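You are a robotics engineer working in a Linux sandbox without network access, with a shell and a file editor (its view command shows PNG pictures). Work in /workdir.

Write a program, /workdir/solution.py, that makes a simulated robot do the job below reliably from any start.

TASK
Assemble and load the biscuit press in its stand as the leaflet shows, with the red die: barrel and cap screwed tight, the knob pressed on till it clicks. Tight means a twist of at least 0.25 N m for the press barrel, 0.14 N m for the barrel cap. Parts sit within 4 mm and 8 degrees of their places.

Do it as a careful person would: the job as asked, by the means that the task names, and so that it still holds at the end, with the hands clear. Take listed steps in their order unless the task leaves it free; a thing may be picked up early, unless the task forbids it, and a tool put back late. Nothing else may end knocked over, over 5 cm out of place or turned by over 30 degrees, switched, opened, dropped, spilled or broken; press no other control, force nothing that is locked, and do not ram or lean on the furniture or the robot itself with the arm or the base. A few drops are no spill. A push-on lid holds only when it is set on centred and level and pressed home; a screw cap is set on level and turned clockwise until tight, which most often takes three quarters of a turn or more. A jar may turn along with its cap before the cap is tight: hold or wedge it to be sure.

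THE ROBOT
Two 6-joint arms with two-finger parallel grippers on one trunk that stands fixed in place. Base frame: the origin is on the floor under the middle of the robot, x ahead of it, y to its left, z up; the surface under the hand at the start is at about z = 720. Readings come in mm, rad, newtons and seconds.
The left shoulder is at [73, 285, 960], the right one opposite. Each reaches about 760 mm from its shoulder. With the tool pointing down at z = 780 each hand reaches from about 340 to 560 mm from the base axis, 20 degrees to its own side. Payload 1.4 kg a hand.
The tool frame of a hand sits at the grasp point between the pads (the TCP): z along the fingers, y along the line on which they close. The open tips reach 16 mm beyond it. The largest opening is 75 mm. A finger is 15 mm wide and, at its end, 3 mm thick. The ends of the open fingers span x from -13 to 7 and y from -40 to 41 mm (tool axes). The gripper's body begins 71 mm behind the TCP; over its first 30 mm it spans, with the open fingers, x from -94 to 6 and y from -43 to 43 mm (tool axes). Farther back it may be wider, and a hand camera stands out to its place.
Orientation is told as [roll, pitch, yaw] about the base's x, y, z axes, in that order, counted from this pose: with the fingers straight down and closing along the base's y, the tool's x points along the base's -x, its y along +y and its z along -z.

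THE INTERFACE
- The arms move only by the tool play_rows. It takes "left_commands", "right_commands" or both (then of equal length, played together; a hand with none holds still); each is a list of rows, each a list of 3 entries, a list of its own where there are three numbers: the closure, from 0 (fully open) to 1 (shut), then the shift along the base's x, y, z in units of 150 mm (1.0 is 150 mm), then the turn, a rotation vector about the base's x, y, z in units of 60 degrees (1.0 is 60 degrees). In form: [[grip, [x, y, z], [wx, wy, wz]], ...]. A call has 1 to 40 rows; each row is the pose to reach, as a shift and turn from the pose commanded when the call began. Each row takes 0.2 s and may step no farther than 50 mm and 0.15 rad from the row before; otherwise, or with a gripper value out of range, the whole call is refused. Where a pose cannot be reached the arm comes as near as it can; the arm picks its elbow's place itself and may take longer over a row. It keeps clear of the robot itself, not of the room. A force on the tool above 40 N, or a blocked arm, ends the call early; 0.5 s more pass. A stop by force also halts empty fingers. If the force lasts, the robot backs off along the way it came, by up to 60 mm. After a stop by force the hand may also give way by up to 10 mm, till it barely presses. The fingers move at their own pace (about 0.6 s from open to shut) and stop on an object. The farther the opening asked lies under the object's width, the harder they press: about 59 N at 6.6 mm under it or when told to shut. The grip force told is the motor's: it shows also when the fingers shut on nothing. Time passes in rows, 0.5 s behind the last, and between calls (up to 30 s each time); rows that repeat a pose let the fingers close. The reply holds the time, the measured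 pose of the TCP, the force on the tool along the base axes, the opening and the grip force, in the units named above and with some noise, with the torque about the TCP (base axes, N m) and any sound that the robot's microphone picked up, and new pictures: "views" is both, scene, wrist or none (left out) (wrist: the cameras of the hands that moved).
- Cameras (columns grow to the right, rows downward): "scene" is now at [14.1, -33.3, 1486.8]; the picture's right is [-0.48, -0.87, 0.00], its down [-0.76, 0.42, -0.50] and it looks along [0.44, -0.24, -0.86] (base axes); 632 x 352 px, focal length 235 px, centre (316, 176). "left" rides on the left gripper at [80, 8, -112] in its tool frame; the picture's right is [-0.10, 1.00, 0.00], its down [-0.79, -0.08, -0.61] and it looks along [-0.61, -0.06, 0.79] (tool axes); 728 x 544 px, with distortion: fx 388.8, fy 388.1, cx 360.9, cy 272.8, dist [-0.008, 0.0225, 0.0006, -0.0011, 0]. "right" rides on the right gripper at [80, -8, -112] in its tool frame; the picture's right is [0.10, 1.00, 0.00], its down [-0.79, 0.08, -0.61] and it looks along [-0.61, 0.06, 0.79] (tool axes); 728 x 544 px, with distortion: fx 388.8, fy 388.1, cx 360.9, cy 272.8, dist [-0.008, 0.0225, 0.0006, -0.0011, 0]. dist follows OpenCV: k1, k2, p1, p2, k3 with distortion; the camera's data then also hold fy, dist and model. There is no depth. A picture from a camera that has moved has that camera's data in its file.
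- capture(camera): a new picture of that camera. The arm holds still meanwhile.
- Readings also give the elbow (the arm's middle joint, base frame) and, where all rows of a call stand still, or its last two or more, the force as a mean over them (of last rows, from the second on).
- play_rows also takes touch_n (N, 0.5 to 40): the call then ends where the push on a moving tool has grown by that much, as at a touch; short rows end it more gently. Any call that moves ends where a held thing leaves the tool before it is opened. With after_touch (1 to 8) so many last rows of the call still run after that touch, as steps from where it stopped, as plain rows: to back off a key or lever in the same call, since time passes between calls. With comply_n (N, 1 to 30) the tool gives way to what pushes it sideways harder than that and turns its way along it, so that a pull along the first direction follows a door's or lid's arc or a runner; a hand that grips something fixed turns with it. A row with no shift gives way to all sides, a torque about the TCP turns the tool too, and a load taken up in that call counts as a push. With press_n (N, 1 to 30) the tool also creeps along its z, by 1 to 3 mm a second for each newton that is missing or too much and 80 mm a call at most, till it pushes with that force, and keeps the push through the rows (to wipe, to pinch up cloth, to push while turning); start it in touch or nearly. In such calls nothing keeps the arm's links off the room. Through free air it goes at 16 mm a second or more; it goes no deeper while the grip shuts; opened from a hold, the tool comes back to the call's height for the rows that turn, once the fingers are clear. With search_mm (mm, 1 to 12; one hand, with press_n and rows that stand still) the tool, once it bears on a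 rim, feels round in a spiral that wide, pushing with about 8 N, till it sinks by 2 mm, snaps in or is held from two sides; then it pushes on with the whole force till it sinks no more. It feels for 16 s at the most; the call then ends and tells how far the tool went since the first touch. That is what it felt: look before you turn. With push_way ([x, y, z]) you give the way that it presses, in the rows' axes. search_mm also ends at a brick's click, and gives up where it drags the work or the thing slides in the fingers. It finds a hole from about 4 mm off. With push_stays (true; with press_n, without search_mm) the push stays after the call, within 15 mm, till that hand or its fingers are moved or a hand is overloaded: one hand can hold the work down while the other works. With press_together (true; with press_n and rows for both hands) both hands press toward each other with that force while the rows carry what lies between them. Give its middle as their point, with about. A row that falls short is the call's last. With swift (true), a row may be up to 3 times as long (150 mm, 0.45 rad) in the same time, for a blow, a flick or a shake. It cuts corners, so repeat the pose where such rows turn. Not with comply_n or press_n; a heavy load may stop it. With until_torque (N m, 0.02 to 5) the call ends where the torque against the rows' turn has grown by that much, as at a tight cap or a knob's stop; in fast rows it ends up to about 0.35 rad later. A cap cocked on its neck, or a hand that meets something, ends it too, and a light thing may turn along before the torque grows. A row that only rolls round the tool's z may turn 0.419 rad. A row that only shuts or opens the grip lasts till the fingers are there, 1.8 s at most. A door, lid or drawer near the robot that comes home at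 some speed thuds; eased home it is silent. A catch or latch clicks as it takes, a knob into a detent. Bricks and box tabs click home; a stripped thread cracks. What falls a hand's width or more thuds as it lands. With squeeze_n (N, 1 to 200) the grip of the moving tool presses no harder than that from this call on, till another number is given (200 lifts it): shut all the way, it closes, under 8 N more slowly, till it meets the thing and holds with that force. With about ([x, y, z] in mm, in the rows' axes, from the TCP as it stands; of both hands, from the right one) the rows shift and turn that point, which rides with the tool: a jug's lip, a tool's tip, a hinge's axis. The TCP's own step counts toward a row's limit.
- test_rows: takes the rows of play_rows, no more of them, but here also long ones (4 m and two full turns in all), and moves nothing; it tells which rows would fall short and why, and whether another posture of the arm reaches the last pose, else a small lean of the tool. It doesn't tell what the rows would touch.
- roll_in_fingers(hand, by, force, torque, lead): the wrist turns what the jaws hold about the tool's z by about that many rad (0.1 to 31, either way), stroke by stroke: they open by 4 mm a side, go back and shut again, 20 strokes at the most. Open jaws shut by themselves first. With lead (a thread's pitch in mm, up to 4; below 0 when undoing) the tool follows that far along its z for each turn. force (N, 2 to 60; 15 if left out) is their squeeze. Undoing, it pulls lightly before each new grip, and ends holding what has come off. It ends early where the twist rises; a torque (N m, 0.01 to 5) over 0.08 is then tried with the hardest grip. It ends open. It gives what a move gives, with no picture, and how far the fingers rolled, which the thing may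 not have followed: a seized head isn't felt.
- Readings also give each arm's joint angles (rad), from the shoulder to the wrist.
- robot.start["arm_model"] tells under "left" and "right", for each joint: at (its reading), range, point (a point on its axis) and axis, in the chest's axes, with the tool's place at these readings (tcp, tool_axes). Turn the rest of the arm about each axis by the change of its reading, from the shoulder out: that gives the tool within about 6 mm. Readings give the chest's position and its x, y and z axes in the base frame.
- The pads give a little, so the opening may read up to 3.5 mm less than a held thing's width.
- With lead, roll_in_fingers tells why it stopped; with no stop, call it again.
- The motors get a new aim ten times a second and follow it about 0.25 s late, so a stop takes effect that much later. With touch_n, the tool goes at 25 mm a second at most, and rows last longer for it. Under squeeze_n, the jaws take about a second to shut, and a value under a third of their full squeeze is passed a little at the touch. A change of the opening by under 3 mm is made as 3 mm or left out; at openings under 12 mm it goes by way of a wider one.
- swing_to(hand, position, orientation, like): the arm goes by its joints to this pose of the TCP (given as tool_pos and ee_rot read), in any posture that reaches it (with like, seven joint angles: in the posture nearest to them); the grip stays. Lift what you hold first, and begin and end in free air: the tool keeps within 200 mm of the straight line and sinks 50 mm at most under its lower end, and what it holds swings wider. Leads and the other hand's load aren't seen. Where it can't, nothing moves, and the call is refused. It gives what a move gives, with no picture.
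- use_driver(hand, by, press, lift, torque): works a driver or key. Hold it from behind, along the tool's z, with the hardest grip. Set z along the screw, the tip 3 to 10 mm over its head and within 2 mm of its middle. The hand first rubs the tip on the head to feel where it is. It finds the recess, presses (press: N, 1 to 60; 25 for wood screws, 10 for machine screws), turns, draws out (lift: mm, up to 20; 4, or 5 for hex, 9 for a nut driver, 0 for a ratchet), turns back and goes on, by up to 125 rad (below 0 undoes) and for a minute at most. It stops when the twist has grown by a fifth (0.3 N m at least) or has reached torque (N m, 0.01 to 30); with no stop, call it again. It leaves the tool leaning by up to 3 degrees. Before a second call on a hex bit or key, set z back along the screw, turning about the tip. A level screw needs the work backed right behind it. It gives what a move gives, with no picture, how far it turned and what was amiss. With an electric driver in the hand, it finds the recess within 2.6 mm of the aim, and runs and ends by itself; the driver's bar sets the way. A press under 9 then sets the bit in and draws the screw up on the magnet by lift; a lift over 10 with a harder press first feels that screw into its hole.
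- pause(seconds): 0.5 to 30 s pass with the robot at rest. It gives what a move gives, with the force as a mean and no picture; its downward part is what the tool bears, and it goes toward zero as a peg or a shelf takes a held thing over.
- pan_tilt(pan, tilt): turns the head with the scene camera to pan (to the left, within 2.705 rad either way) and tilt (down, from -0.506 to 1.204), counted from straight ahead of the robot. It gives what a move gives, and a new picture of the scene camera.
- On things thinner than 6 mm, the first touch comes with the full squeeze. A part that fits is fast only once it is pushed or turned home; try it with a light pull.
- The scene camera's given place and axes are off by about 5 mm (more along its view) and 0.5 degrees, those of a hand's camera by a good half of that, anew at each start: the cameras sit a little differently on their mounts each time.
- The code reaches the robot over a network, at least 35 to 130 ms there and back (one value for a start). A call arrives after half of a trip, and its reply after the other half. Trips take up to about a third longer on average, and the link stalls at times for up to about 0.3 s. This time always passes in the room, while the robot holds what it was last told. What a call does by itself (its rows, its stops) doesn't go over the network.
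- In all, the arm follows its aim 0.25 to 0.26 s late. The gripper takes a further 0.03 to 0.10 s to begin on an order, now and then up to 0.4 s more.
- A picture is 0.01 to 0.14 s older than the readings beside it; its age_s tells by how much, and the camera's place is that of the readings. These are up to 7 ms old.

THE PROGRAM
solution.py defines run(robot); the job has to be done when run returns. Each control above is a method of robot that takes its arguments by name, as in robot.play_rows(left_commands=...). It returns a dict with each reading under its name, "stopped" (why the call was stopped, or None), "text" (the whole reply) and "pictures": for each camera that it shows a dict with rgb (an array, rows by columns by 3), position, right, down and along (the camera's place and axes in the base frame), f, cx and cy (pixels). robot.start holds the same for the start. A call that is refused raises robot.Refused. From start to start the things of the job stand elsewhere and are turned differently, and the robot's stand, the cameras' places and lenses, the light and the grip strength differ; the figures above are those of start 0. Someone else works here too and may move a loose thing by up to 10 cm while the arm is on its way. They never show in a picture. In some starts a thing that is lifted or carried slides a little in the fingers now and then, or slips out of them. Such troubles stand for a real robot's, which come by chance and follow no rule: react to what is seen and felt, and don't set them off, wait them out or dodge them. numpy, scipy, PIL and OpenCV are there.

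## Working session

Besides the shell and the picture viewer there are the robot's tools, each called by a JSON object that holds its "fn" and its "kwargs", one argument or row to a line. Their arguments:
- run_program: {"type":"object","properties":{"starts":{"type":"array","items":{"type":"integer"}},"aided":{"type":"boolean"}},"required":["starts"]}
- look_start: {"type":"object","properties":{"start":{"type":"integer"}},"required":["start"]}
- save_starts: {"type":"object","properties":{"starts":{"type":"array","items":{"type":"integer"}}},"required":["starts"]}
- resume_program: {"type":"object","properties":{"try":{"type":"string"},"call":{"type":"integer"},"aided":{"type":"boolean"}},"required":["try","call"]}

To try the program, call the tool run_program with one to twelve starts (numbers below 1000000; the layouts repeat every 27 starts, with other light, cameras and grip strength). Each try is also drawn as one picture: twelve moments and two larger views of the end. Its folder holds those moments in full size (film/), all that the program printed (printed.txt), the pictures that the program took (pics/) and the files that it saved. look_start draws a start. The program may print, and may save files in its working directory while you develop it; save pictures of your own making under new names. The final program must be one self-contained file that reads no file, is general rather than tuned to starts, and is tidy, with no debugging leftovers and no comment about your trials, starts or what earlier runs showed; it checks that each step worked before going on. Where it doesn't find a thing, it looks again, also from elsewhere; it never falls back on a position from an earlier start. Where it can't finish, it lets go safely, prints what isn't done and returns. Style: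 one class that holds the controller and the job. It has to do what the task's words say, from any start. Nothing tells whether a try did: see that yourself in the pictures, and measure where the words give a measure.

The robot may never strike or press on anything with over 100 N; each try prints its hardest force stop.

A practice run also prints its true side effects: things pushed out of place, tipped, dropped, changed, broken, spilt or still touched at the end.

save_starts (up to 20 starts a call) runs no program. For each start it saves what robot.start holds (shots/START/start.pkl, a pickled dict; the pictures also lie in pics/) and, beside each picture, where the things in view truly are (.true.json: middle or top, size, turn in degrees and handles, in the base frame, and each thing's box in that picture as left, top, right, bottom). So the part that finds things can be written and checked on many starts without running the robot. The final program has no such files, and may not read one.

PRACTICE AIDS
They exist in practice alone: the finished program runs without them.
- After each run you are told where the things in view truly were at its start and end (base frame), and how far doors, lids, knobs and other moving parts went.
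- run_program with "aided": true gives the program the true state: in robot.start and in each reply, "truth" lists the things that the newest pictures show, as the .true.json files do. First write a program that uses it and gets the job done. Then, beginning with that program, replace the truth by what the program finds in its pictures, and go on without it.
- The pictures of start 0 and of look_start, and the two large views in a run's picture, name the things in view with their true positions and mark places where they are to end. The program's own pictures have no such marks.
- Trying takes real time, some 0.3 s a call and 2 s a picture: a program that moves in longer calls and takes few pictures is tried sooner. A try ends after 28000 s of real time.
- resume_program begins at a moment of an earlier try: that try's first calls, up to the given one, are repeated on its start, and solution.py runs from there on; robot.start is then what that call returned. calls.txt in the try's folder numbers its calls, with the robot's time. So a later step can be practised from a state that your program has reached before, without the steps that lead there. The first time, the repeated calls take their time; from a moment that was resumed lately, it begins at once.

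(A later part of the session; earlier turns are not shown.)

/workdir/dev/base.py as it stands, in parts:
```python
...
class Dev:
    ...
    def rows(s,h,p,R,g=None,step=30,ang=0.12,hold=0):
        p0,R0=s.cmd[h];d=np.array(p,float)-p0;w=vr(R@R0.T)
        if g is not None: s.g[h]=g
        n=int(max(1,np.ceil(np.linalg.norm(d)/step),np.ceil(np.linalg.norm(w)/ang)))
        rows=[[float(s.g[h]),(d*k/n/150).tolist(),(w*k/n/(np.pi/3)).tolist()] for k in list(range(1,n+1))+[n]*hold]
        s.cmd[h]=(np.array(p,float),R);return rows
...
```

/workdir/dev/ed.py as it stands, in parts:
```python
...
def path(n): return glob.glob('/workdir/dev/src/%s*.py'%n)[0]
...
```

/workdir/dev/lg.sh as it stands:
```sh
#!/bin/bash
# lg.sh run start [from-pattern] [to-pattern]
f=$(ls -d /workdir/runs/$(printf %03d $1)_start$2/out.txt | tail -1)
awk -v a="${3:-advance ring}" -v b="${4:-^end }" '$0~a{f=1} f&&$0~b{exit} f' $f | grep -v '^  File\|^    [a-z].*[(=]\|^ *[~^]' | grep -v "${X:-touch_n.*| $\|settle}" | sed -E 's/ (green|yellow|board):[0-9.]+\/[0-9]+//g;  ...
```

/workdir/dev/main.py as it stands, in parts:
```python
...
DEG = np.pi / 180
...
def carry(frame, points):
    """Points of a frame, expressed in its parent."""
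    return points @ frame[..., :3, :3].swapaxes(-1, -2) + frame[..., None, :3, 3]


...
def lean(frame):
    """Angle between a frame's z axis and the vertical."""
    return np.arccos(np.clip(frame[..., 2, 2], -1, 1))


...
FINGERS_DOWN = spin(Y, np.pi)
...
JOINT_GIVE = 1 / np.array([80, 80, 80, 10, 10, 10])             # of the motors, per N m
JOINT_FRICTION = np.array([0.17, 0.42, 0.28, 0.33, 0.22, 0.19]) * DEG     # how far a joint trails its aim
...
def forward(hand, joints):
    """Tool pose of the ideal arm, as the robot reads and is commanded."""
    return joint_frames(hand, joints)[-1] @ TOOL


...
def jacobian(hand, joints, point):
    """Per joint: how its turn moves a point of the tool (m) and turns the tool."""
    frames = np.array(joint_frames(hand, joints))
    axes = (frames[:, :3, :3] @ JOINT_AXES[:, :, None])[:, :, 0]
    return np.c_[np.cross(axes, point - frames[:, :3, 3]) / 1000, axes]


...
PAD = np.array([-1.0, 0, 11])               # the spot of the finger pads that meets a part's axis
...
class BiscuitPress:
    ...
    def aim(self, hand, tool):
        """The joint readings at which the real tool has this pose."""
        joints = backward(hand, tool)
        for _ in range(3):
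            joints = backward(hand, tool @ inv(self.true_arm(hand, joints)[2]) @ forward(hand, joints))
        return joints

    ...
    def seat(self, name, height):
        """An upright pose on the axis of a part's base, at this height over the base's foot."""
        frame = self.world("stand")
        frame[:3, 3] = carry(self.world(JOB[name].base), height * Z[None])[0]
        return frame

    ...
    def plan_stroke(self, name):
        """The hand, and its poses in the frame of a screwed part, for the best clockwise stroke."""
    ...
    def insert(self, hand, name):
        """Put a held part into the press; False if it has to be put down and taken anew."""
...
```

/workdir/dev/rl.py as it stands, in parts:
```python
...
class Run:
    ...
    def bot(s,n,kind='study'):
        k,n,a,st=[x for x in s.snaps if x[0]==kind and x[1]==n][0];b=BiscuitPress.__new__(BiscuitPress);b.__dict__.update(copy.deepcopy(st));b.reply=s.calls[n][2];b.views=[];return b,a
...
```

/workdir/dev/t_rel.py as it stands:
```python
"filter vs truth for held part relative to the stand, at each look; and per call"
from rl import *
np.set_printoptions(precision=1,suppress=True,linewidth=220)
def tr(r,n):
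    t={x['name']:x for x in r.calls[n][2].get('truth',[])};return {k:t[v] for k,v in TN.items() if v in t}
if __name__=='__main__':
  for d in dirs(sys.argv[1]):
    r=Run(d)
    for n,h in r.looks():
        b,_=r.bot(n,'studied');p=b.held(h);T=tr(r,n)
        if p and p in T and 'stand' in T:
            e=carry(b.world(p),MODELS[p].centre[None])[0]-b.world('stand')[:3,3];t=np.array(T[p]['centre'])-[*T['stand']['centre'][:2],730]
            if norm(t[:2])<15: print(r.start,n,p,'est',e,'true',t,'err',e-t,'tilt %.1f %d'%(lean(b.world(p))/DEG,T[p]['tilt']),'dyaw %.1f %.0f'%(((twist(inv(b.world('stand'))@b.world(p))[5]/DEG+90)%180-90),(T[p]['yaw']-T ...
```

```bash
cd /workdir/dev; W=170 ./lg.sh 15 8 'advance ring' | grep -v 'until_torque\|squeeze_n\|bear' | sed -n 1,120p
```

```text
#24 t46 advance ring
#24 t46 plan ring -> R{hand=left cost=2.07 spot=None} 0.2s
#24 t46 pick ring R{hand=left cost=2.07 spot=None}
   #27 look left stand:0.75/2 die:0.81/0 cap:0.90/0 ring:0.66/1 plunger:0.59/0
   #29 look left stand:0.68/1 die:0.82/2 cap:0.90/0 ring:0.59/1 plunger:0.62/1
   #31 look left stand:0.65/2 die:0.83/1 knob:0.80/0 cap:1.00/0 ring:0.57/1 plunger:0.78/0
   #35 look left stand:0.71/1 die:0.83/0 knob:0.83/0 cap:0.92/0 ring:0.62/0 plunger:0.61/0
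#35 t93 advance ring
#35 t93 insert left ring
   #37 look left stand:0.69/7 knob:0.90/2 cap:0.78/4 ring:0.41/0 plunger:0.63/0
   #40 look left stand:0.65/6 knob:0.96/0 cap:0.79/1 !ring:0.33/0 plunger:0.52/0
#40 t104 set_down left ring ([ 367.6 -114.9  730. ]<0,[ 367.6 -114.9  730. ]<0,[ 367.6 -114.9  730. ]<0,[393.3 155.6 730. ]<0)
   #42 look left stand:0.47/8 die:0.86/22 knob:0.78/20 dough:0.77/0 cap:0.50/1 ring:0.62/0 plunger:0.64/1
   #48 look left stand:0.45/1 die:0.90/8 knob:0.79/17 dough:0.80/8 ring:0.67/0 plunger:0.78/0
#48 t120 advance ring
#48 t120 plan ring -> R{hand=left cost=2.07 spot=None} 0.2s
#48 t120 pick ring R{hand=left cost=2.07 spot=None}
   #50 look left stand:0.73/1 die:0.94/2 dough:0.84/1 ring:0.68/2
   #52 look left stand:0.61/1 die:0.97/1 ring:0.51/1
   #54 look left stand:0.50/2 die:0.94/1 ring:0.53/1
   #58 look left stand:0.65/2 die:0.97/0 ring:0.60/1
#58 t141 advance ring
#58 t141 insert left ring
   #60 look left stand:0.70/2 knob:0.87/0 cap:0.79/1 ring:0.44/1 plunger:0.51/0
   #63 look left stand:0.67/2 knob:0.91/0 cap:0.81/0 !ring:0.22/5 plunger:0.59/0
#63 t153 set_down left ring ([ 367.8 -115.7  730. ]<0,[ 367.8 -115.7  730. ]<0,[ 367.8 -115.7  730. ]<0,[394.1 154.7 730. ]<0)
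   #65 look left stand:0.72/1 die:0.96/0 dough:0.71/0 ring:0.65/0
   #71 look left stand:0.64/1 die:0.85/0 dough:0.81/1 ring:0.68/0
#71 t167 advance ring
#71 t167 plan ring -> R{hand=left cost=2.07 spot=None} 0.2s
#71 t167 pick ring R{hand=left cost=2.07 spot=None}
   #73 look left stand:0.66/2 die:0.87/0 dough:0.82/1 ring:0.67/0
   #75 look left stand:0.70/1 die:0.96/0 dough:0.73/0 ring:0.62/0
   #77 look left stand:0.63/0 die:0.95/1 dough:0.83/1 ring:0.56/2
   #81 look left stand:0.78/0 die:0.98/0 dough:0.67/0 ring:0.64/0
#81 t181 advance ring
#81 t181 insert left ring
   #83 look left stand:0.71/1 knob:0.89/0 cap:0.80/1 ring:0.41/0 plunger:0.69/0
   #85 look left stand:0.69/2 knob:0.86/0 cap:0.80/0 !ring:0.32/0 plunger:0.54/0
#85 t190 set_down left ring ([ 367.8 -115.7  730. ]<0,[ 367.8 -115.7  730. ]<0,[ 367.8 -115.7  730. ]<0,[394.  154.7 730. ]<0)
   #87 look left stand:0.74/1 die:0.97/0 dough:0.74/0 ring:0.63/0
   #93 look left stand:0.70/2 die:0.91/0 dough:0.83/1 ring:0.67/0
#93 t204 advance ring
#93 t204 plan ring -> R{hand=left cost=2.08 spot=None} 0.2s
#93 t204 pick ring R{hand=left cost=2.08 spot=None}
   #95 look left stand:0.66/1 die:0.87/0 dough:0.87/0 ring:0.69/0
   #97 look left stand:0.72/3 die:0.97/0 dough:0.72/0 ring:0.62/0
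   #99 look left stand:0.65/2 die:0.95/0 dough:0.71/0 ring:0.52/1
   #103 look left stand:0.76/0 die:0.95/0 dough:0.76/1 ring:0.62/1
#103 t218 advance ring
#103 t218 insert left ring
   #105 look left stand:0.68/2 knob:0.92/0 cap:0.80/0 ring:0.41/1 plunger:0.67/0
   #108 look left stand:0.59/2 knob:0.99/0 cap:0.81/0 !ring:0.33/0 plunger:0.44/0
#108 t229 set_down left ring ([ 367.9 -115.7  730. ]<0,[ 367.9 -115.7  730. ]<0,[ 367.9 -115.7  730. ]<0,[394.  154.7 730. ]<0)
   #110 look left stand:0.70/1 die:0.96/0 dough:0.78/0 ring:0.62/0
   #118 look left stand:0.72/1 die:0.88/0 dough:0.78/0 ring:0.67/0
#118 t248 advance ring
#118 t248 plan ring -> R{hand=left cost=2.08 spot=None} 0.2s
#118 t248 pick ring R{hand=left cost=2.08 spot=None}
   #120 look left stand:0.68/2 die:0.90/0 dough:0.89/0 ring:0.66/0
   #122 look left stand:0.70/3 die:0.98/0 dough:0.70/0 ring:0.59/0
   #124 look left stand:0.62/1 die:0.95/1 dough:0.75/1 ring:0.53/3
   #128 look left stand:0.77/0 die:0.94/0 dough:0.76/0 ring:0.65/1
#128 t262 advance ring
#128 t262 insert left ring
   #130 look left stand:0.75/2 cap:0.80/0 ring:0.42/0 plunger:0.81/0
   #132 look left stand:0.67/2 knob:0.88/0 cap:0.83/0 !ring:0.31/0 plunger:0.65/0
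#132 t271 set_down left ring ([ 367.9 -115.7  730. ]<0,[ 367.9 -115.7  730. ]<0,[ 367.9 -115.7  730. ]<0,[394.1 154.7 730. ]<0)
   #134 look left stand:0.72/0 die:0.93/0 dough:0.75/0 ring:0.63/0
   #140 look left stand:0.68/1 die:0.90/0 dough:0.82/0 ring:0.68/0
#140 t285 advance ring
#140 t285 plan ring -> R{hand=left cost=2.07 spot=None} 0.2s
#140 t285 pick ring R{hand=left cost=2.07 spot=None}
   #142 look left stand:0.68/1 die:0.93/0 dough:0.84/0 ring:0.66/0
   #144 look left stand:0.73/1 die:0.97/0 dough:0.68/0 ring:0.63/0
   #146 look left stand:0.65/1 die:0.97/0 dough:0.76/0 ring:0.55/2
   #150 look left stand:0.77/2 die:0.97/0 dough:0.71/0 ring:0.64/1
#150 t299 advance ring
#150 t299 insert left ring
   #152 look left stand:0.70/2 knob:0.91/0 cap:0.78/0 ring:0.43/0 plunger:0.70/0
   #155 look left stand:0.65/1 knob:0.86/0 cap:0.80/0 !ring:0.34/0 plunger:0.57/0
#155 t311 set_down left ring ([ 368.  -115.8  730. ]<0,[ 368.  -115.8  730. ]<0,[ 368.  -115.8  730. ]<0,[394.1 154.6 730. ]<0)
   #157 look left stand:0.73/0 die:0.96/0 dough:0.73/0 ring:0.61/0
   #163 look left stand:0.71/2 die:0.84/0 dough:0.83/0 ring:0.66/1
#163 t325 advance ring
#163 t325 plan ring -> R{hand=left cost=2.07 spot=None} 0.2s
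#163 t325 pick ring R{hand=left cost=2.07 spot=None}
   #165 look left stand:0.69/2 die:0.87/0 dough:0.83/0 ring:0.67/0
   #167 look left stand:0.72/1 die:0.97/0 dough:0.71/0 ring:0.61/0
   #169 look left stand:0.55/0 die:0.96/0 dough:0.80/1 ring:0.57/2
   #174 look left stand:0.76/1 die:0.94/0 dough:0.72/0 ring:0.60/1
#174 t341 advance ring
#174 t341 insert left ring
   #176 look left stand:0.71/1 knob:0.86/0 cap:0.82/0 ring:0.44/0 plunger:0.63/0
   #179 look left stand:0.64/1 knob:0.88/0 cap:0.79/0 !ring:0.35/0 plunger:0.52/0
#179 t352 set_down left ring ([ 368.  -115.8  730. ]<0,[ 368.  -115.8  730. ]<0,[ 368.  -115.8  730. ]<0,[394.1 154.6 730. ]<0)
   #181 look left stand:0.75/0 die:0.95/0 dough:0.75/0 ring:0.62/0
   #187 look left stand:0.69/1 die:0.88/0 dough:0.80/1 ring:0.66/0
#187 t367 advance ring
#187 t367 plan ring -> R{hand=left cost=2.08 spot=None} 0.2s
#187 t367 pick ring R{hand=left cost=2.08 spot=None}
   #189 look left stand:0.69/1 die:0.91/0 dough:0.84/0 ring:0.68/0
   #191 look left stand:0.69/2 die:0.96/1 dough:0.74/0 ring:0.62/1
   #193 look left stand:0.63/1 die:0.94/0 dough:0.82/1 ring:0.58/2
   #198 look left stand:0.78/1 die:0.93/0 dough:0.71/0 ring:0.63/0
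#198 t383 advance ring
#198 t383 insert left ring
   #200 look left stand:0.68/1 knob:0.88/0 cap:0.79/0 ring:0.43/0 plunger:0.64/0
   #202 look left stand:0.62/1 knob:0.91/0 cap:0.80/0 !ring:0.34/0 plunger:0.58/0
#202 t392 set_down left ring ([ 368.  -115.8  730. ]<0,[ 368.  -115.8  730. ]<0,[ 368.  -115.8  730. ]<0,[394.1 154.6 730. ]<0)
   #204 look left stand:0.74/0 die:0.96/0 dough:0.71/0 ring:0.63/0
   #210 look left stand:0.70/2 die:0.91/0 dough:0.84/0 ring:0.68/0
#210 t406 advance ring
#210 t406 plan ring -> R{hand=left cost=2.07 spot=None} 0.2s
#210 t406 pick ring R{hand=left cost=2.07 spot=None}
   #212 look left stand:0.71/1 die:0.91/0 dough:0.88/0 ring:0.68/0
   #214 look left stand:0.72/0 die:0.98/0 dough:0.74/0 ring:0.62/1
   #216 look left stand:0.62/0 die:0.96/0 dough:0.71/1 ring:0.56/2
   #220 look left stand:0.79/0 die:0.95/0 dough:0.68/0 ring:0.63/1
#220 t420 advance ring
```

```bash
cd /workdir/dev; W=190 ./lg.sh 15 26 'advance barrel' | grep -v 'until_torque\|squeeze_n' | sed -n 1,100p; cat ed.py
```

```text
#73 t166 advance barrel
#73 t166 plan barrel -> R{hand=right cost=3.56 spot=None} 0.2s
#73 t166 pick barrel R{hand=right cost=3.56 spot=None}
   #75 look right !barrel:0.31/22
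#75 t171 advance barrel
#75 t171 locate barrel
   #78 look right
   #80 look right
#80 t186 find barrel 2 views 0.55 -> True 2.1s
#80 t186 plan barrel -> R{hand=left cost=3.27 spot=None} 0.2s
#80 t186 pick barrel R{hand=left cost=3.27 spot=None}
   #83 look left barrel:0.82/0
   #85 look left barrel:0.71/0
   #87 look left barrel:0.58/2
   #91 look left !green:0.32/0 barrel:0.63/0
#91 t210 advance barrel
#91 t210 insert left barrel
   #93 look left barrel:0.67/0 ring:0.64/2
   #96 look left stand:0.52/5 barrel:0.65/0 ring:0.47/5
#101 t235 enter left barrel 2.88 24.30 -> True 21.1s
#105 t240 check_seat left barrel 2.88
   #106 look left barrel:0.66/1
#106 t241 advance barrel
   in_place barrel True xy [-0.6  0.2] h 20.6 lean 0.2
#106 t241 screw barrel
   #108 look left barrel:0.72/5
   #116 look left stand:0.49/1 barrel:0.71/0 ring:0.69/3
   #126 look left stand:0.45/1 barrel:0.66/4 ring:0.64/6
   #136 look left stand:0.35/1 barrel:0.63/3 ring:0.76/7
   #146 look left !stand:0.30/1 barrel:0.73/1 ring:0.59/3
   #154 look left !stand:0.35/0 barrel:0.67/1 ring:0.66/1
   #163 look left stand:0.41/1 barrel:0.69/2 ring:0.62/1
   #173 look left stand:0.43/0 barrel:0.71/0 ring:0.56/1
   #181 look left stand:0.45/0 barrel:0.64/0 ring:0.54/1
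      #187 bear 12.0 0.50 F [0.4, -0.2, 12.4] M [0.23, 0.12, 0.06] off [-1.6  1.7 -5.5] [ 1.   0.2 -0.2] z 814.9 dyaw -0.18 
      #188 bear 12.0 0.50 F [2.6, -1.0, 12.0] M [0.13, 0.2, -0.02] off [-1.9  1.8 -5.6] [1.  0.2 0. ] z 814.8 dyaw 0.00 
#188 t502 tighten left barrel [ 539.3 -127.2  759.6]<0 [-8.2 -5.8 60.8]<120 -> True 10.1s
   #192 look left knob:0.82/2 dough:0.81/1 cap:0.87/2 barrel:0.65/5 plunger:0.59/1
#192 t508 advance dough
#192 t508 plan dough -> R{hand=right cost=6.72 spot=[ 395.9 -128.4  730. ]<0} 1.4s
#192 t508 pick dough R{hand=right cost=6.72 spot=[ 395.9 -128.4  730. ]<0}
   #196 look right dough:0.88/6 !cap:0.29/1 plunger:0.71/1
   #198 look right dough:0.72/2 !cap:0.34/3 plunger:0.66/0
   #200 look right dough:0.69/1 cap:0.42/4 plunger:0.60/0
   #206 look right dough:0.45/9 cap:0.40/3 plunger:0.62/0
#206 t537 set_down right dough ([ 395.9 -128.4  730. ]<0)
   #208 look right stand:0.64/1 knob:0.95/3 dough:0.43/0 barrel:0.55/1 !ring:0.33/6
   #215 look right stand:0.68/8 knob:0.99/2 dough:0.83/2 !barrel:0.26/3 ring:0.40/0
#215 t555 advance dough
#215 t555 plan dough -> R{hand=right cost=2.13 spot=None} 0.2s
#215 t555 pick dough R{hand=right cost=2.13 spot=None}
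   #217 look right stand:0.57/1 knob:1.00/1 dough:0.84/3 barrel:0.63/1 ring:0.35/3
   #219 look right stand:0.67/1 knob:1.00/2 dough:0.80/1 barrel:0.74/0 ring:0.40/3
   #221 look right stand:0.64/4 knob:1.00/2 dough:0.82/1 barrel:0.66/0 ring:0.39/4
   #225 look right stand:0.68/1 dough:0.37/16 barrel:0.68/0 !ring:0.35/4
#225 t572 advance dough
#225 t572 insert right dough
   #227 look right stand:0.77/2 dough:0.45/2 !barrel:0.31/1
   #230 look right stand:0.65/1 dough:0.49/3 !barrel:0.18/1 ring:0.47/2
#235 t594 enter right dough 3.93 100 -> True 10.7s
#239 t602 check_seat right dough 3.93
   #240 look right stand:0.54/2 !barrel:0.14/1
   #242 look right stand:0.52/5 barrel:0.64/4 ring:0.40/3
   #244 look right stand:0.58/4 barrel:0.66/2 ring:0.48/3
#244 t611 advance dough
#244 t611 locate dough
   #246 look right stand:0.73/1 !barrel:0.33/3 !ring:0.34/5
   #248 look right stand:0.65/4 !barrel:0.34/2 ring:0.49/4 plunger:0.72/5
#248 t621 find dough 2 views 0.55 -> False 0.8s
   #251 look left stand:0.59/2 knob:0.93/0 cap:0.73/0 barrel:0.46/0 ring:0.46/1 plunger:0.66/1
   #253 look left stand:0.56/2 knob:0.89/0 cap:0.83/0 barrel:0.73/0 ring:0.37/1
   #255 look left stand:0.74/1 barrel:0.48/1 ring:0.50/1
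   #258 look right stand:0.63/1 knob:0.73/0 barrel:0.53/0 ring:0.58/0 plunger:0.73/1
   #260 look right stand:0.45/2 knob:0.83/0 cap:0.92/3 !barrel:0.33/0 ring:0.39/0 plunger:0.69/2
   #262 look right stand:0.57/1 knob:0.77/0 cap:0.87/1 barrel:0.53/1 ring:0.39/0 plunger:0.70/0
#262 t646 find dough 8 views 0.40 -> False 3.0s
   #265 look left stand:0.53/1 knob:0.88/0 barrel:0.60/1 ring:0.50/1 plunger:0.68/0
   #267 look left stand:0.70/6 barrel:0.38/4 ring:0.45/1
   #269 look left
   #272 look right stand:0.70/1 knob:0.98/1 barrel:0.44/0 ring:0.42/0
   #274 look right stand:0.61/0 knob:0.89/0 barrel:0.39/1 ring:0.39/0 plunger:0.77/0
   #276 look right stand:0.83/5 knob:0.85/1 barrel:0.71/1 ring:0.43/0 plunger:0.76/0
#276 t673 find dough 14 views 0.40 -> False 2.7s
   #279 look left stand:0.63/1 knob:0.93/1 cap:0.83/1 barrel:0.53/4 ring:0.44/1 plunger:0.72/1
   #281 look left stand:0.68/0 knob:0.89/0 barrel:0.83/0 !ring:0.31/0
   #283 look left
   #286 look right stand:0.64/1 knob:0.91/0 cap:0.89/1 barrel:0.41/2 ring:0.37/0 plunger:0.74/0
   #288 look right stand:0.66/4 knob:0.84/0 cap:0.85/0 barrel:0.65/1 ring:0.43/0 plunger:0.72/1
   #290 look right stand:0.54/4 knob:0.81/0 cap:0.72/0 plunger:0.75/0
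#290 t703 find dough 20 views 0.40 -> False 3.2s
#290 t703 withdraw
"ed(file, old, new) and defn(file, source of a def replacing the one of the same name)"
import re,glob
def path(n): return glob.glob('/workdir/dev/src/%s*.py'%n)[0]
def ed(n,old,new,count=1):
    p=path(n);s=open(p).read();assert s.count(old)>=1,('missing',old);assert count!=1 or s.count(old)==1,('many',old);open(p,'w').write(s.replace(old,new))
def span(s,name,ind):
    m=re.search(r'^%sdef %s\('%(ind,name),s,re.M)
    if not m: return None
    e=re.search(r'\n\n+(?= {0,%d}\S)|\n*\Z'%len(ind),s[m.start():]);return m.start(),m.start()+e.start()
def defn(src,after=None):
    src=src.strip('\n');ind,name=re.match(r'( *)def (\w+)',src).groups()
    for p in sorted(glob.glob('/workdir/dev/src/*.py')):
        s=open(p).read();sp=span(s,name,ind)
        if sp: open(p,'w').write(s[:sp[0]]+src+s[sp[1]:]);return
    for p in sorted(glob.glob('/workdir/dev/src/*.py')):
        s=open(p).read();sp=after and span(s,after,ind)
        if sp: open(p,'w').write(s[:sp[1]]+('\n\n' if ind else '\n\n\n')+src+s[sp[1]:]);return
    raise KeyError(name)
def rm(name,ind='    '):
    for p in sorted(glob.glob('/workdir/dev/src/*.py')):
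        s=open(p).read();sp=span(s,name,ind)
        if sp: open(p,'w').write(s[:sp[0]].rstrip('\n')+s[sp[1]:]);return
    raise KeyError(name)
```

```bash
cd /workdir/dev; export OMP_NUM_THREADS=1 OPENBLAS_NUM_THREADS=1; W=230 ./lg.sh 15 26 '#181 look' '#192' ; W=230 ./lg.sh 15 3 'screw barrel' 'advance dough' | tail -22; cat > /tmp/a.py <<'E'
import sys;sys.path.insert(0,'/workdir/dev')
from t_rel import *
np.set_printoptions(precision=2)
r=Run(15,26);h='left'
for n in range(183,192):
    nm,k,c=r.calls[n];rows=k.get(h+'_commands');T=tr(r,n)
    print(n,len(rows),np.array(rows[-1][1])*150,np.array(rows[-1][2])*60,c[h+'_joint angles'],c[h+'_wrist_force'],c[h+'_moment'],c.get(h+'_mean force'),c[h+'_finger_force'],[(T[x]['centre'],T[x]['yaw'],T[x]['tilt']) for x in ('stand','barrel') if x in T])
E
python /tmp/a.py
```

```text
   #181 look left stand:0.45/0 barrel:0.64/0 ring:0.54/1
   #184 left 1 {'squeeze_n': 12} F [-2.6, 3.1, 0.1] M [0.02, -0.06, -0.02] w 53.7 15.0 | 
   #185 left 40 {'until_torque': 0.2} F [4.0, -2.5, 0.5] M [0.05, -0.05, -0.02] w 53.4 13.1 | STOP row 40 (left hand): the torque grew by the amount asked
   #186 left 1 {'squeeze_n': 60} F [0.4, -0.9, -0.5] M [-0.01, 0.0, 0.02] w 53.1 54.6 | 
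      #187 bear 12.0 0.50 F [0.4, -0.2, 12.4] M [0.23, 0.12, 0.06] off [-1.6  1.7 -5.5] [ 1.   0.2 -0.2] z 814.9 dyaw -0.18 
      #188 bear 12.0 0.50 F [2.6, -1.0, 12.0] M [0.13, 0.2, -0.02] off [-1.9  1.8 -5.6] [1.  0.2 0. ] z 814.8 dyaw 0.00 
#188 t502 tighten left barrel [ 539.3 -127.2  759.6]<0 [-8.2 -5.8 60.8]<120 -> True 10.1s
   #143 look right stand:0.62/1 !barrel:0.22/8 ring:0.43/1 plunger:0.71/0
   #148 right 1 {'squeeze_n': 12} F [-1.1, -0.6, 0.5] M [-0.02, -0.01, 0.0] w 53.4 11.0 | 
   #149 right 40 {'until_torque': 0.2} F [-1.5, -0.5, 0.9] M [0.06, 0.04, 0.05] w 53.3 10.6 | 
   #150 right 38 {'until_torque': 0.2} F [1.1, 0.3, 1.2] M [0.07, -0.05, 0.06] w 53.3 11.5 | 
   #155 look right stand:0.63/1 !barrel:0.27/7 ring:0.42/0 plunger:0.73/0
   #158 right 1 {'squeeze_n': 12} F [0.8, 1.1, 0.5] M [-0.01, 0.05, -0.01] w 54.1 12.3 | 
   #159 right 40 {'until_torque': 0.2} F [-3.7, -2.6, 0.0] M [0.03, 0.02, 0.02] w 54.1 12.8 | 
   #160 right 38 {'until_torque': 0.2} F [1.8, 1.6, -0.1] M [-0.01, 0.06, 0.0] w 54.2 13.3 | STOP row 5 (right hand): the torque grew by the amount asked
   #161 right 1 {'squeeze_n': 60} F [-0.2, 0.9, -0.2] M [0.0, 0.07, -0.01] w 53.8 48.3 | 
      #162 bear 12.0 0.50 F [1.5, 0.9, 9.4] M [0.02, 0.11, 0.24] off [-1.  -1.4 -3.8] [-0.3  0.2 -1.5] z 820.2 dyaw -1.46 
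      #163 bear 12.0 0.50 F [0.1, -0.7, 11.3] M [0.1, 0.01, 0.31] off [-0.9 -1.4 -3.9] [-0.4  0.2 -0.6] z 820.1 dyaw -0.60 
      #164 bear 12.0 0.50 F [0.7, -1.2, 11.1] M [0.22, 0.03, 0.42] off [-0.9 -1.3 -3.9] [-0.4  0.2 -0.5] z 820.1 dyaw -0.51 
      #165 bear 12.0 0.50 F [0.5, -1.3, 11.3] M [0.17, 0.04, 0.35] off [-0.9 -1.3 -3.9] [-0.5  0.3 -0.3] z 820.1 dyaw -0.28 
      #166 bear 12.0 0.50 F [0.4, 0.2, 10.3] M [0.16, 0.04, 0.4] off [-0.9 -1.3 -3.9] [-0.5  0.2 -0.3] z 820.1 dyaw -0.34 
      #167 bear 12.0 0.50 F [1.8, 0.4, 9.9] M [0.13, 0.04, 0.42] off [-0.8 -1.4 -3.9] [-0.5  0.3 -0.3] z 820.1 dyaw -0.29 
      #168 bear 12.0 0.50 F [0.1, -0.4, 11.6] M [0.13, 0.01, 0.39] off [-0.9 -1.4 -3.9] [-0.4  0.3 -0.2] z 820.1 dyaw -0.16 
      #169 bear 12.0 0.50 F [1.3, -1.0, 10.8] M [0.16, 0.02, 0.42] off [-0.9 -1.3 -3.9] [-0.4  0.3 -0.2] z 820.1 dyaw -0.23 
      #170 bear 12.0 0.50 F [-0.2, 0.2, 9.9] M [0.12, 0.02, 0.39] off [-0.9 -1.3 -3.9] [-0.4  0.3 -0.2] z 820.1 dyaw -0.17 
      #171 bear 12.0 0.50 F [0.8, 0.0, 11.0] M [0.15, 0.0, 0.42] off [-0.9 -1.3 -3.9] [-0.4  0.3 -0.3] z 820.1 dyaw -0.29 
      #172 bear 12.0 0.50 F [0.1, -1.0, 11.3] M [0.14, 0.0, 0.39] off [-0.9 -1.3 -3.9] [-0.4  0.2 -0.1] z 820.1 dyaw -0.11 
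#172 t431 tighten right barrel [ 415.4 -114.7  759.4]<0 [-1.7 -1.7 64.6]<172 -> True 39.6s
   #176 look right stand:0.83/3 knob:0.89/0 cap:0.82/2 barrel:0.43/12 ring:0.46/4
183 9 [1.59 0.15 4.18] [-0.46 -0.08  0.15] [0.869, 1.243, 0.0, 0.745, 0.476, 2.374, 0.695] [-3.3, 4.9, -0.1] [-0.02, -0.05, 0.05] None 0.0 [([542.0, -116.0, 744.0], 154.0, 0), ([543.0, -116.0, 810.0], -7.0, 0)]
184 1 [-0. -0. -0.] [-0. -0.  0.] [0.871, 1.246, 0.0, 0.747, 0.471, 2.375, 0.693] [-2.6, 3.1, 0.1] [0.02, -0.06, -0.02] [-0.37, 0.98, -0.28] 15.0 [([542.0, -116.0, 744.0], 154.0, 0), ([543.0, -116.0, 810.0], -7.0, 0)]
185 40 [ 8.04 10.01 -4.47] [ -5.21   0.04 -99.61] [0.517, 1.241, 0.0, 0.771, 0.422, 0.705, -0.691] [4.0, -2.5, 0.5] [0.05, -0.05, -0.02] None 13.1 [([543.0, -116.0, 744.0], 154.0, 0), ([543.0, -116.0, 809.0], -99.0, 0)]
186 1 [0. 0. 0.] [-0.  0. -0.] [0.515, 1.243, 0.0, 0.771, 0.424, 0.705, -0.693] [0.4, -0.9, -0.5] [-0.01, 0.0, 0.02] [-0.63, -0.03, 0.53] 54.6 [([543.0, -116.0, 744.0], 154.0, 0), ([543.0, -116.0, 809.0], -99.0, 0)]
187 5 [-44.61  33.92 -92.68] [11.91 10.92  1.31] [0.52, 1.244, 0.0, 0.777, 0.435, 0.712, -0.709] [0.4, -0.2, 12.4] [0.23, 0.12, 0.06] None 53.8 [([543.0, -116.0, 744.0], 154.0, 0), ([543.0, -116.0, 809.0], -100.0, 0)]
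188 5 [-0.53 -1.02  0.09] [-0.04 -0.02 -0.29] [0.52, 1.239, 0.0, 0.789, 0.426, 0.712, -0.705] [2.6, -1.0, 12.0] [0.13, 0.2, -0.02] None 54.3 [([543.0, -116.0, 744.0], 154.0, 0), ([543.0, -116.0, 809.0], -100.0, 0)]
189 3 [ 41.54 -32.5   87.79] [-11.19 -10.89  -1.52] [0.52, 1.237, 0.0, 0.787, 0.412, 0.702, -0.7] [-6.2, 2.5, 0.0] [-0.06, 0.05, -0.01] None 54.0 [([543.0, -116.0, 744.0], 154.0, 0), ([543.0, -116.0, 809.0], -100.0, 0)]
190 1 [0. 0. 0.] [-0.  0. -0.] [0.52, 1.234, 0.0, 0.794, 0.408, 0.71, -0.695] [-0.2, -0.4, 0.0] [-0.02, 0.04, 0.01] [1.46, -0.1, -0.16] 0.1 [([543.0, -116.0, 744.0], 154.0, 0), ([543.0, -116.0, 809.0], -100.0, 0)]
191 7 [ 0. -0. 60.] [0. 0. 0.] [0.517, 1.185, 0.0, 0.686, 0.593, 0.71, -0.7] [-1.1, -0.2, -1.0] [-0.03, 0.01, 0.0] None 0.0 [([543.0, -116.0, 744.0], 154.0, 0), ([543.0, -116.0, 809.0], -100.0, 0)]
```

```bash
cd /workdir/dev; export OMP_NUM_THREADS=1 OPENBLAS_NUM_THREADS=1; cat > /tmp/a.py <<'E'
import sys;sys.path.insert(0,'/workdir/dev')
from t_rel import *
np.set_printoptions(precision=2)
fr=JOINT_FRICTION/JOINT_GIVE
for s,n in ((3,93),(26,108),(6,113)):
    r=Run(15,s);b,_=r.bot(n,'studied');h,st=b.plan_stroke('barrel');ax=b.seat('barrel',20)
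    print(s,h,len(st),'tilt',lean(ax@st[0]@FINGERS_DOWN)/DEG)
    for T in (ax@st)[::3]:
        q=b.aim(h,T);J=jacobian(h,q,carry(forward(h,q),PAD[None])[0]);S=inv(J)[5]
        print('  ',q,'Mz sens',S*fr,'sum %.2f'%abs(S*fr).sum())
E
python /tmp/a.py; cat t_plan.py
```

```text
3 right 40 tilt 7.738722792948845
   [0.54 0.6  1.62 0.92 0.14 1.78] Mz sens [-0.01 -0.01  0.01  0.01  0.    0.03] sum 0.07
   [0.54 0.61 1.61 0.89 0.14 1.51] Mz sens [-0.   -0.01  0.01  0.01  0.    0.03] sum 0.07
   [0.54 0.62 1.6  0.86 0.14 1.25] Mz sens [ 0.   -0.01  0.01  0.01  0.    0.03] sum 0.07
   [0.54 0.63 1.58 0.83 0.12 0.99] Mz sens [ 0.   -0.01  0.01  0.01  0.    0.03] sum 0.07
   [0.53 0.63 1.57 0.81 0.1  0.73] Mz sens [ 0.01 -0.01  0.01  0.01  0.    0.03] sum 0.06
   [0.52 0.64 1.56 0.8  0.08 0.48] Mz sens [ 0.01 -0.    0.    0.    0.01  0.03] sum 0.05
   [0.51 0.65 1.55 0.79 0.04 0.23] Mz sens [ 0.01  0.   -0.    0.    0.01  0.03] sum 0.05
   [ 0.5   0.65  1.55  0.79  0.01 -0.02] Mz sens [ 0.01  0.01 -0.01  0.    0.01  0.03] sum 0.06
   [ 0.49  0.65  1.55  0.79 -0.02 -0.26] Mz sens [ 0.01  0.01 -0.01 -0.    0.01  0.03] sum 0.07
   [ 0.48  0.65  1.55  0.8  -0.05 -0.51] Mz sens [ 0.01  0.02 -0.02 -0.    0.01  0.03] sum 0.08
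   [ 0.47  0.64  1.56  0.82 -0.08 -0.76] Mz sens [ 0.01  0.02 -0.02 -0.    0.    0.03] sum 0.09
   [ 0.46  0.63  1.57  0.84 -0.1  -1.02] Mz sens [ 0.    0.03 -0.03 -0.    0.    0.03] sum 0.10
   [ 0.45  0.63  1.58  0.87 -0.11 -1.27] Mz sens [ 0.    0.03 -0.03 -0.    0.    0.03] sum 0.10
   [ 0.45  0.62  1.6   0.9  -0.12 -1.53] Mz sens [-0.    0.03 -0.03 -0.01  0.    0.03] sum 0.10
26 left 21 tilt 59.81612272793582
   [-0.87  1.24  0.73  0.5   0.8   0.7 ] Mz sens [-0.03  0.72 -1.03  0.13  0.03  0.04] sum 1.97
   [-0.83  1.05  1.15  0.07  0.59  0.42] Mz sens [-0.04  0.25 -0.38  0.06  0.03  0.03] sum 0.79
   [-0.78  0.97  1.34 -0.14  0.33  0.22] Mz sens [-0.05  0.11 -0.17  0.03  0.04  0.02] sum 0.43
   [-0.71  0.94  1.42 -0.22  0.05  0.04] Mz sens [-0.06  0.02 -0.02  0.    0.04  0.02] sum 0.16
   [-0.65  0.95  1.4  -0.21 -0.23 -0.12] Mz sens [-0.06 -0.07  0.12 -0.02  0.04  0.02] sum 0.33
   [-0.59  1.    1.29 -0.09 -0.51 -0.31] Mz sens [-0.05 -0.18  0.28 -0.05  0.04  0.03] sum 0.62
   [-0.54  1.11  1.04  0.18 -0.75 -0.54] Mz sens [-0.03 -0.38  0.56 -0.09  0.03  0.04] sum 1.13
6 right 24 tilt 45.075326410211666
   [0.15 1.18 0.67 0.84 0.69 0.95] Mz sens [-0.02  0.74 -1.02  0.12  0.02  0.04] sum 1.96
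   [0.18 0.99 1.07 0.45 0.55 0.64] Mz sens [-0.03  0.29 -0.4   0.06  0.03  0.04] sum 0.85
   [0.21 0.9  1.27 0.22 0.37 0.38] Mz sens [-0.04  0.15 -0.21  0.04  0.03  0.03] sum 0.50
   [0.26 0.86 1.36 0.11 0.16 0.14] Mz sens [-0.05  0.06 -0.09  0.01  0.03  0.03] sum 0.27
   [ 0.3   0.85  1.38  0.08 -0.05 -0.08] Mz sens [-0.05 -0.02  0.02 -0.    0.03  0.03] sum 0.15
   [ 0.35  0.88  1.32  0.15 -0.27 -0.3 ] Mz sens [-0.04 -0.1   0.14 -0.02  0.03  0.03] sum 0.37
   [ 0.39  0.94  1.18  0.31 -0.46 -0.55] Mz sens [-0.04 -0.2   0.29 -0.05  0.03  0.03] sum 0.64
   [ 0.42  1.07  0.91  0.6  -0.63 -0.83] Mz sens [-0.03 -0.41  0.57 -0.08  0.02  0.04] sum 1.15
from rl import *
def world(s):
    st=pickle.load(open(f'/workdir/shots/{s}/start.pkl','rb'));b=BiscuitPress(Record(start=st));T=truth(s)
    B=T['white prep board'];Bp=pose([*B['centre'][:2],730],Z*B['yaw']*DEG);b.believe('board',Bp,spread(1,1))
    for n in list(MODELS)[1:]:
        if TN[n] not in T: continue
        t=T[TN[n]];c=carry(inv(Bp),np.array([t['centre']]))[0];R=spin(Z,(t['yaw']-B['yaw'])*DEG)
        if t['tilt']>60: R=R@spin(Y,-t['tilt']*DEG)
        elif t['tilt']:
            o=np.array([np.sign(c[0]),0,0]) if abs(c[0])>355 and abs(c[1])<138 else np.array([0,np.sign(c[1]),0]);R=spin(np.cross(Z,o),t['tilt']*DEG)@R
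        f=pose(c)@R@pose(-MODELS[n].centre)
        if not t['tilt']: f[2,3]=0
        b.believe(n,f,spread(1,1),'board')
    for h in SIDE: b.joints[h]=backward(h,pose((275,370*SIDE[h],1005),Z*0.3*SIDE[h])@FINGERS_DOWN)
    return b
if __name__=='__main__':
  for s in eval(sys.argv[1]):
    b=world(s);out=[];t=time.time()
    for n in JOB:
        o=n[:2]+':'
        for k in range(4):
            try: p=b.plan(n)
            except RuntimeError: o+=' NONE';break
            o+=' %s%.0f/%.1f'%(p.hand[0],(lambda g:np.arctan2(-g[2,0],-g[2,2])/DEG)(p.grasp),p.cost)
            if b.slack: o+='s%d'%b.slack
            if p.spot is None: break
            o+='>%s'%('U' if p.spot[2,2]>.9 else 'L');b.frames[n]=inv(b.world('board'))@p.spot
        b.slack=0;b.believe(n,inv(b.world('stand'))@b.seat(n,JOB[n].seat),spread(1,1),'stand')
        if n in TIGHT: h,st=b.plan_stroke(n);o+=' [%s%.0f:%d]'%(h[0],lean(st[0]@FINGERS_DOWN)/DEG,5*len(st)-5)
        out.append(o);b.believe(n,inv(b.world('stand'))@b.seat(n,JOB[n].seat),spread(1,1),'stand')
    print(s,'%.0fs'%(time.time()-t),' | '.join(out),flush=True)
```

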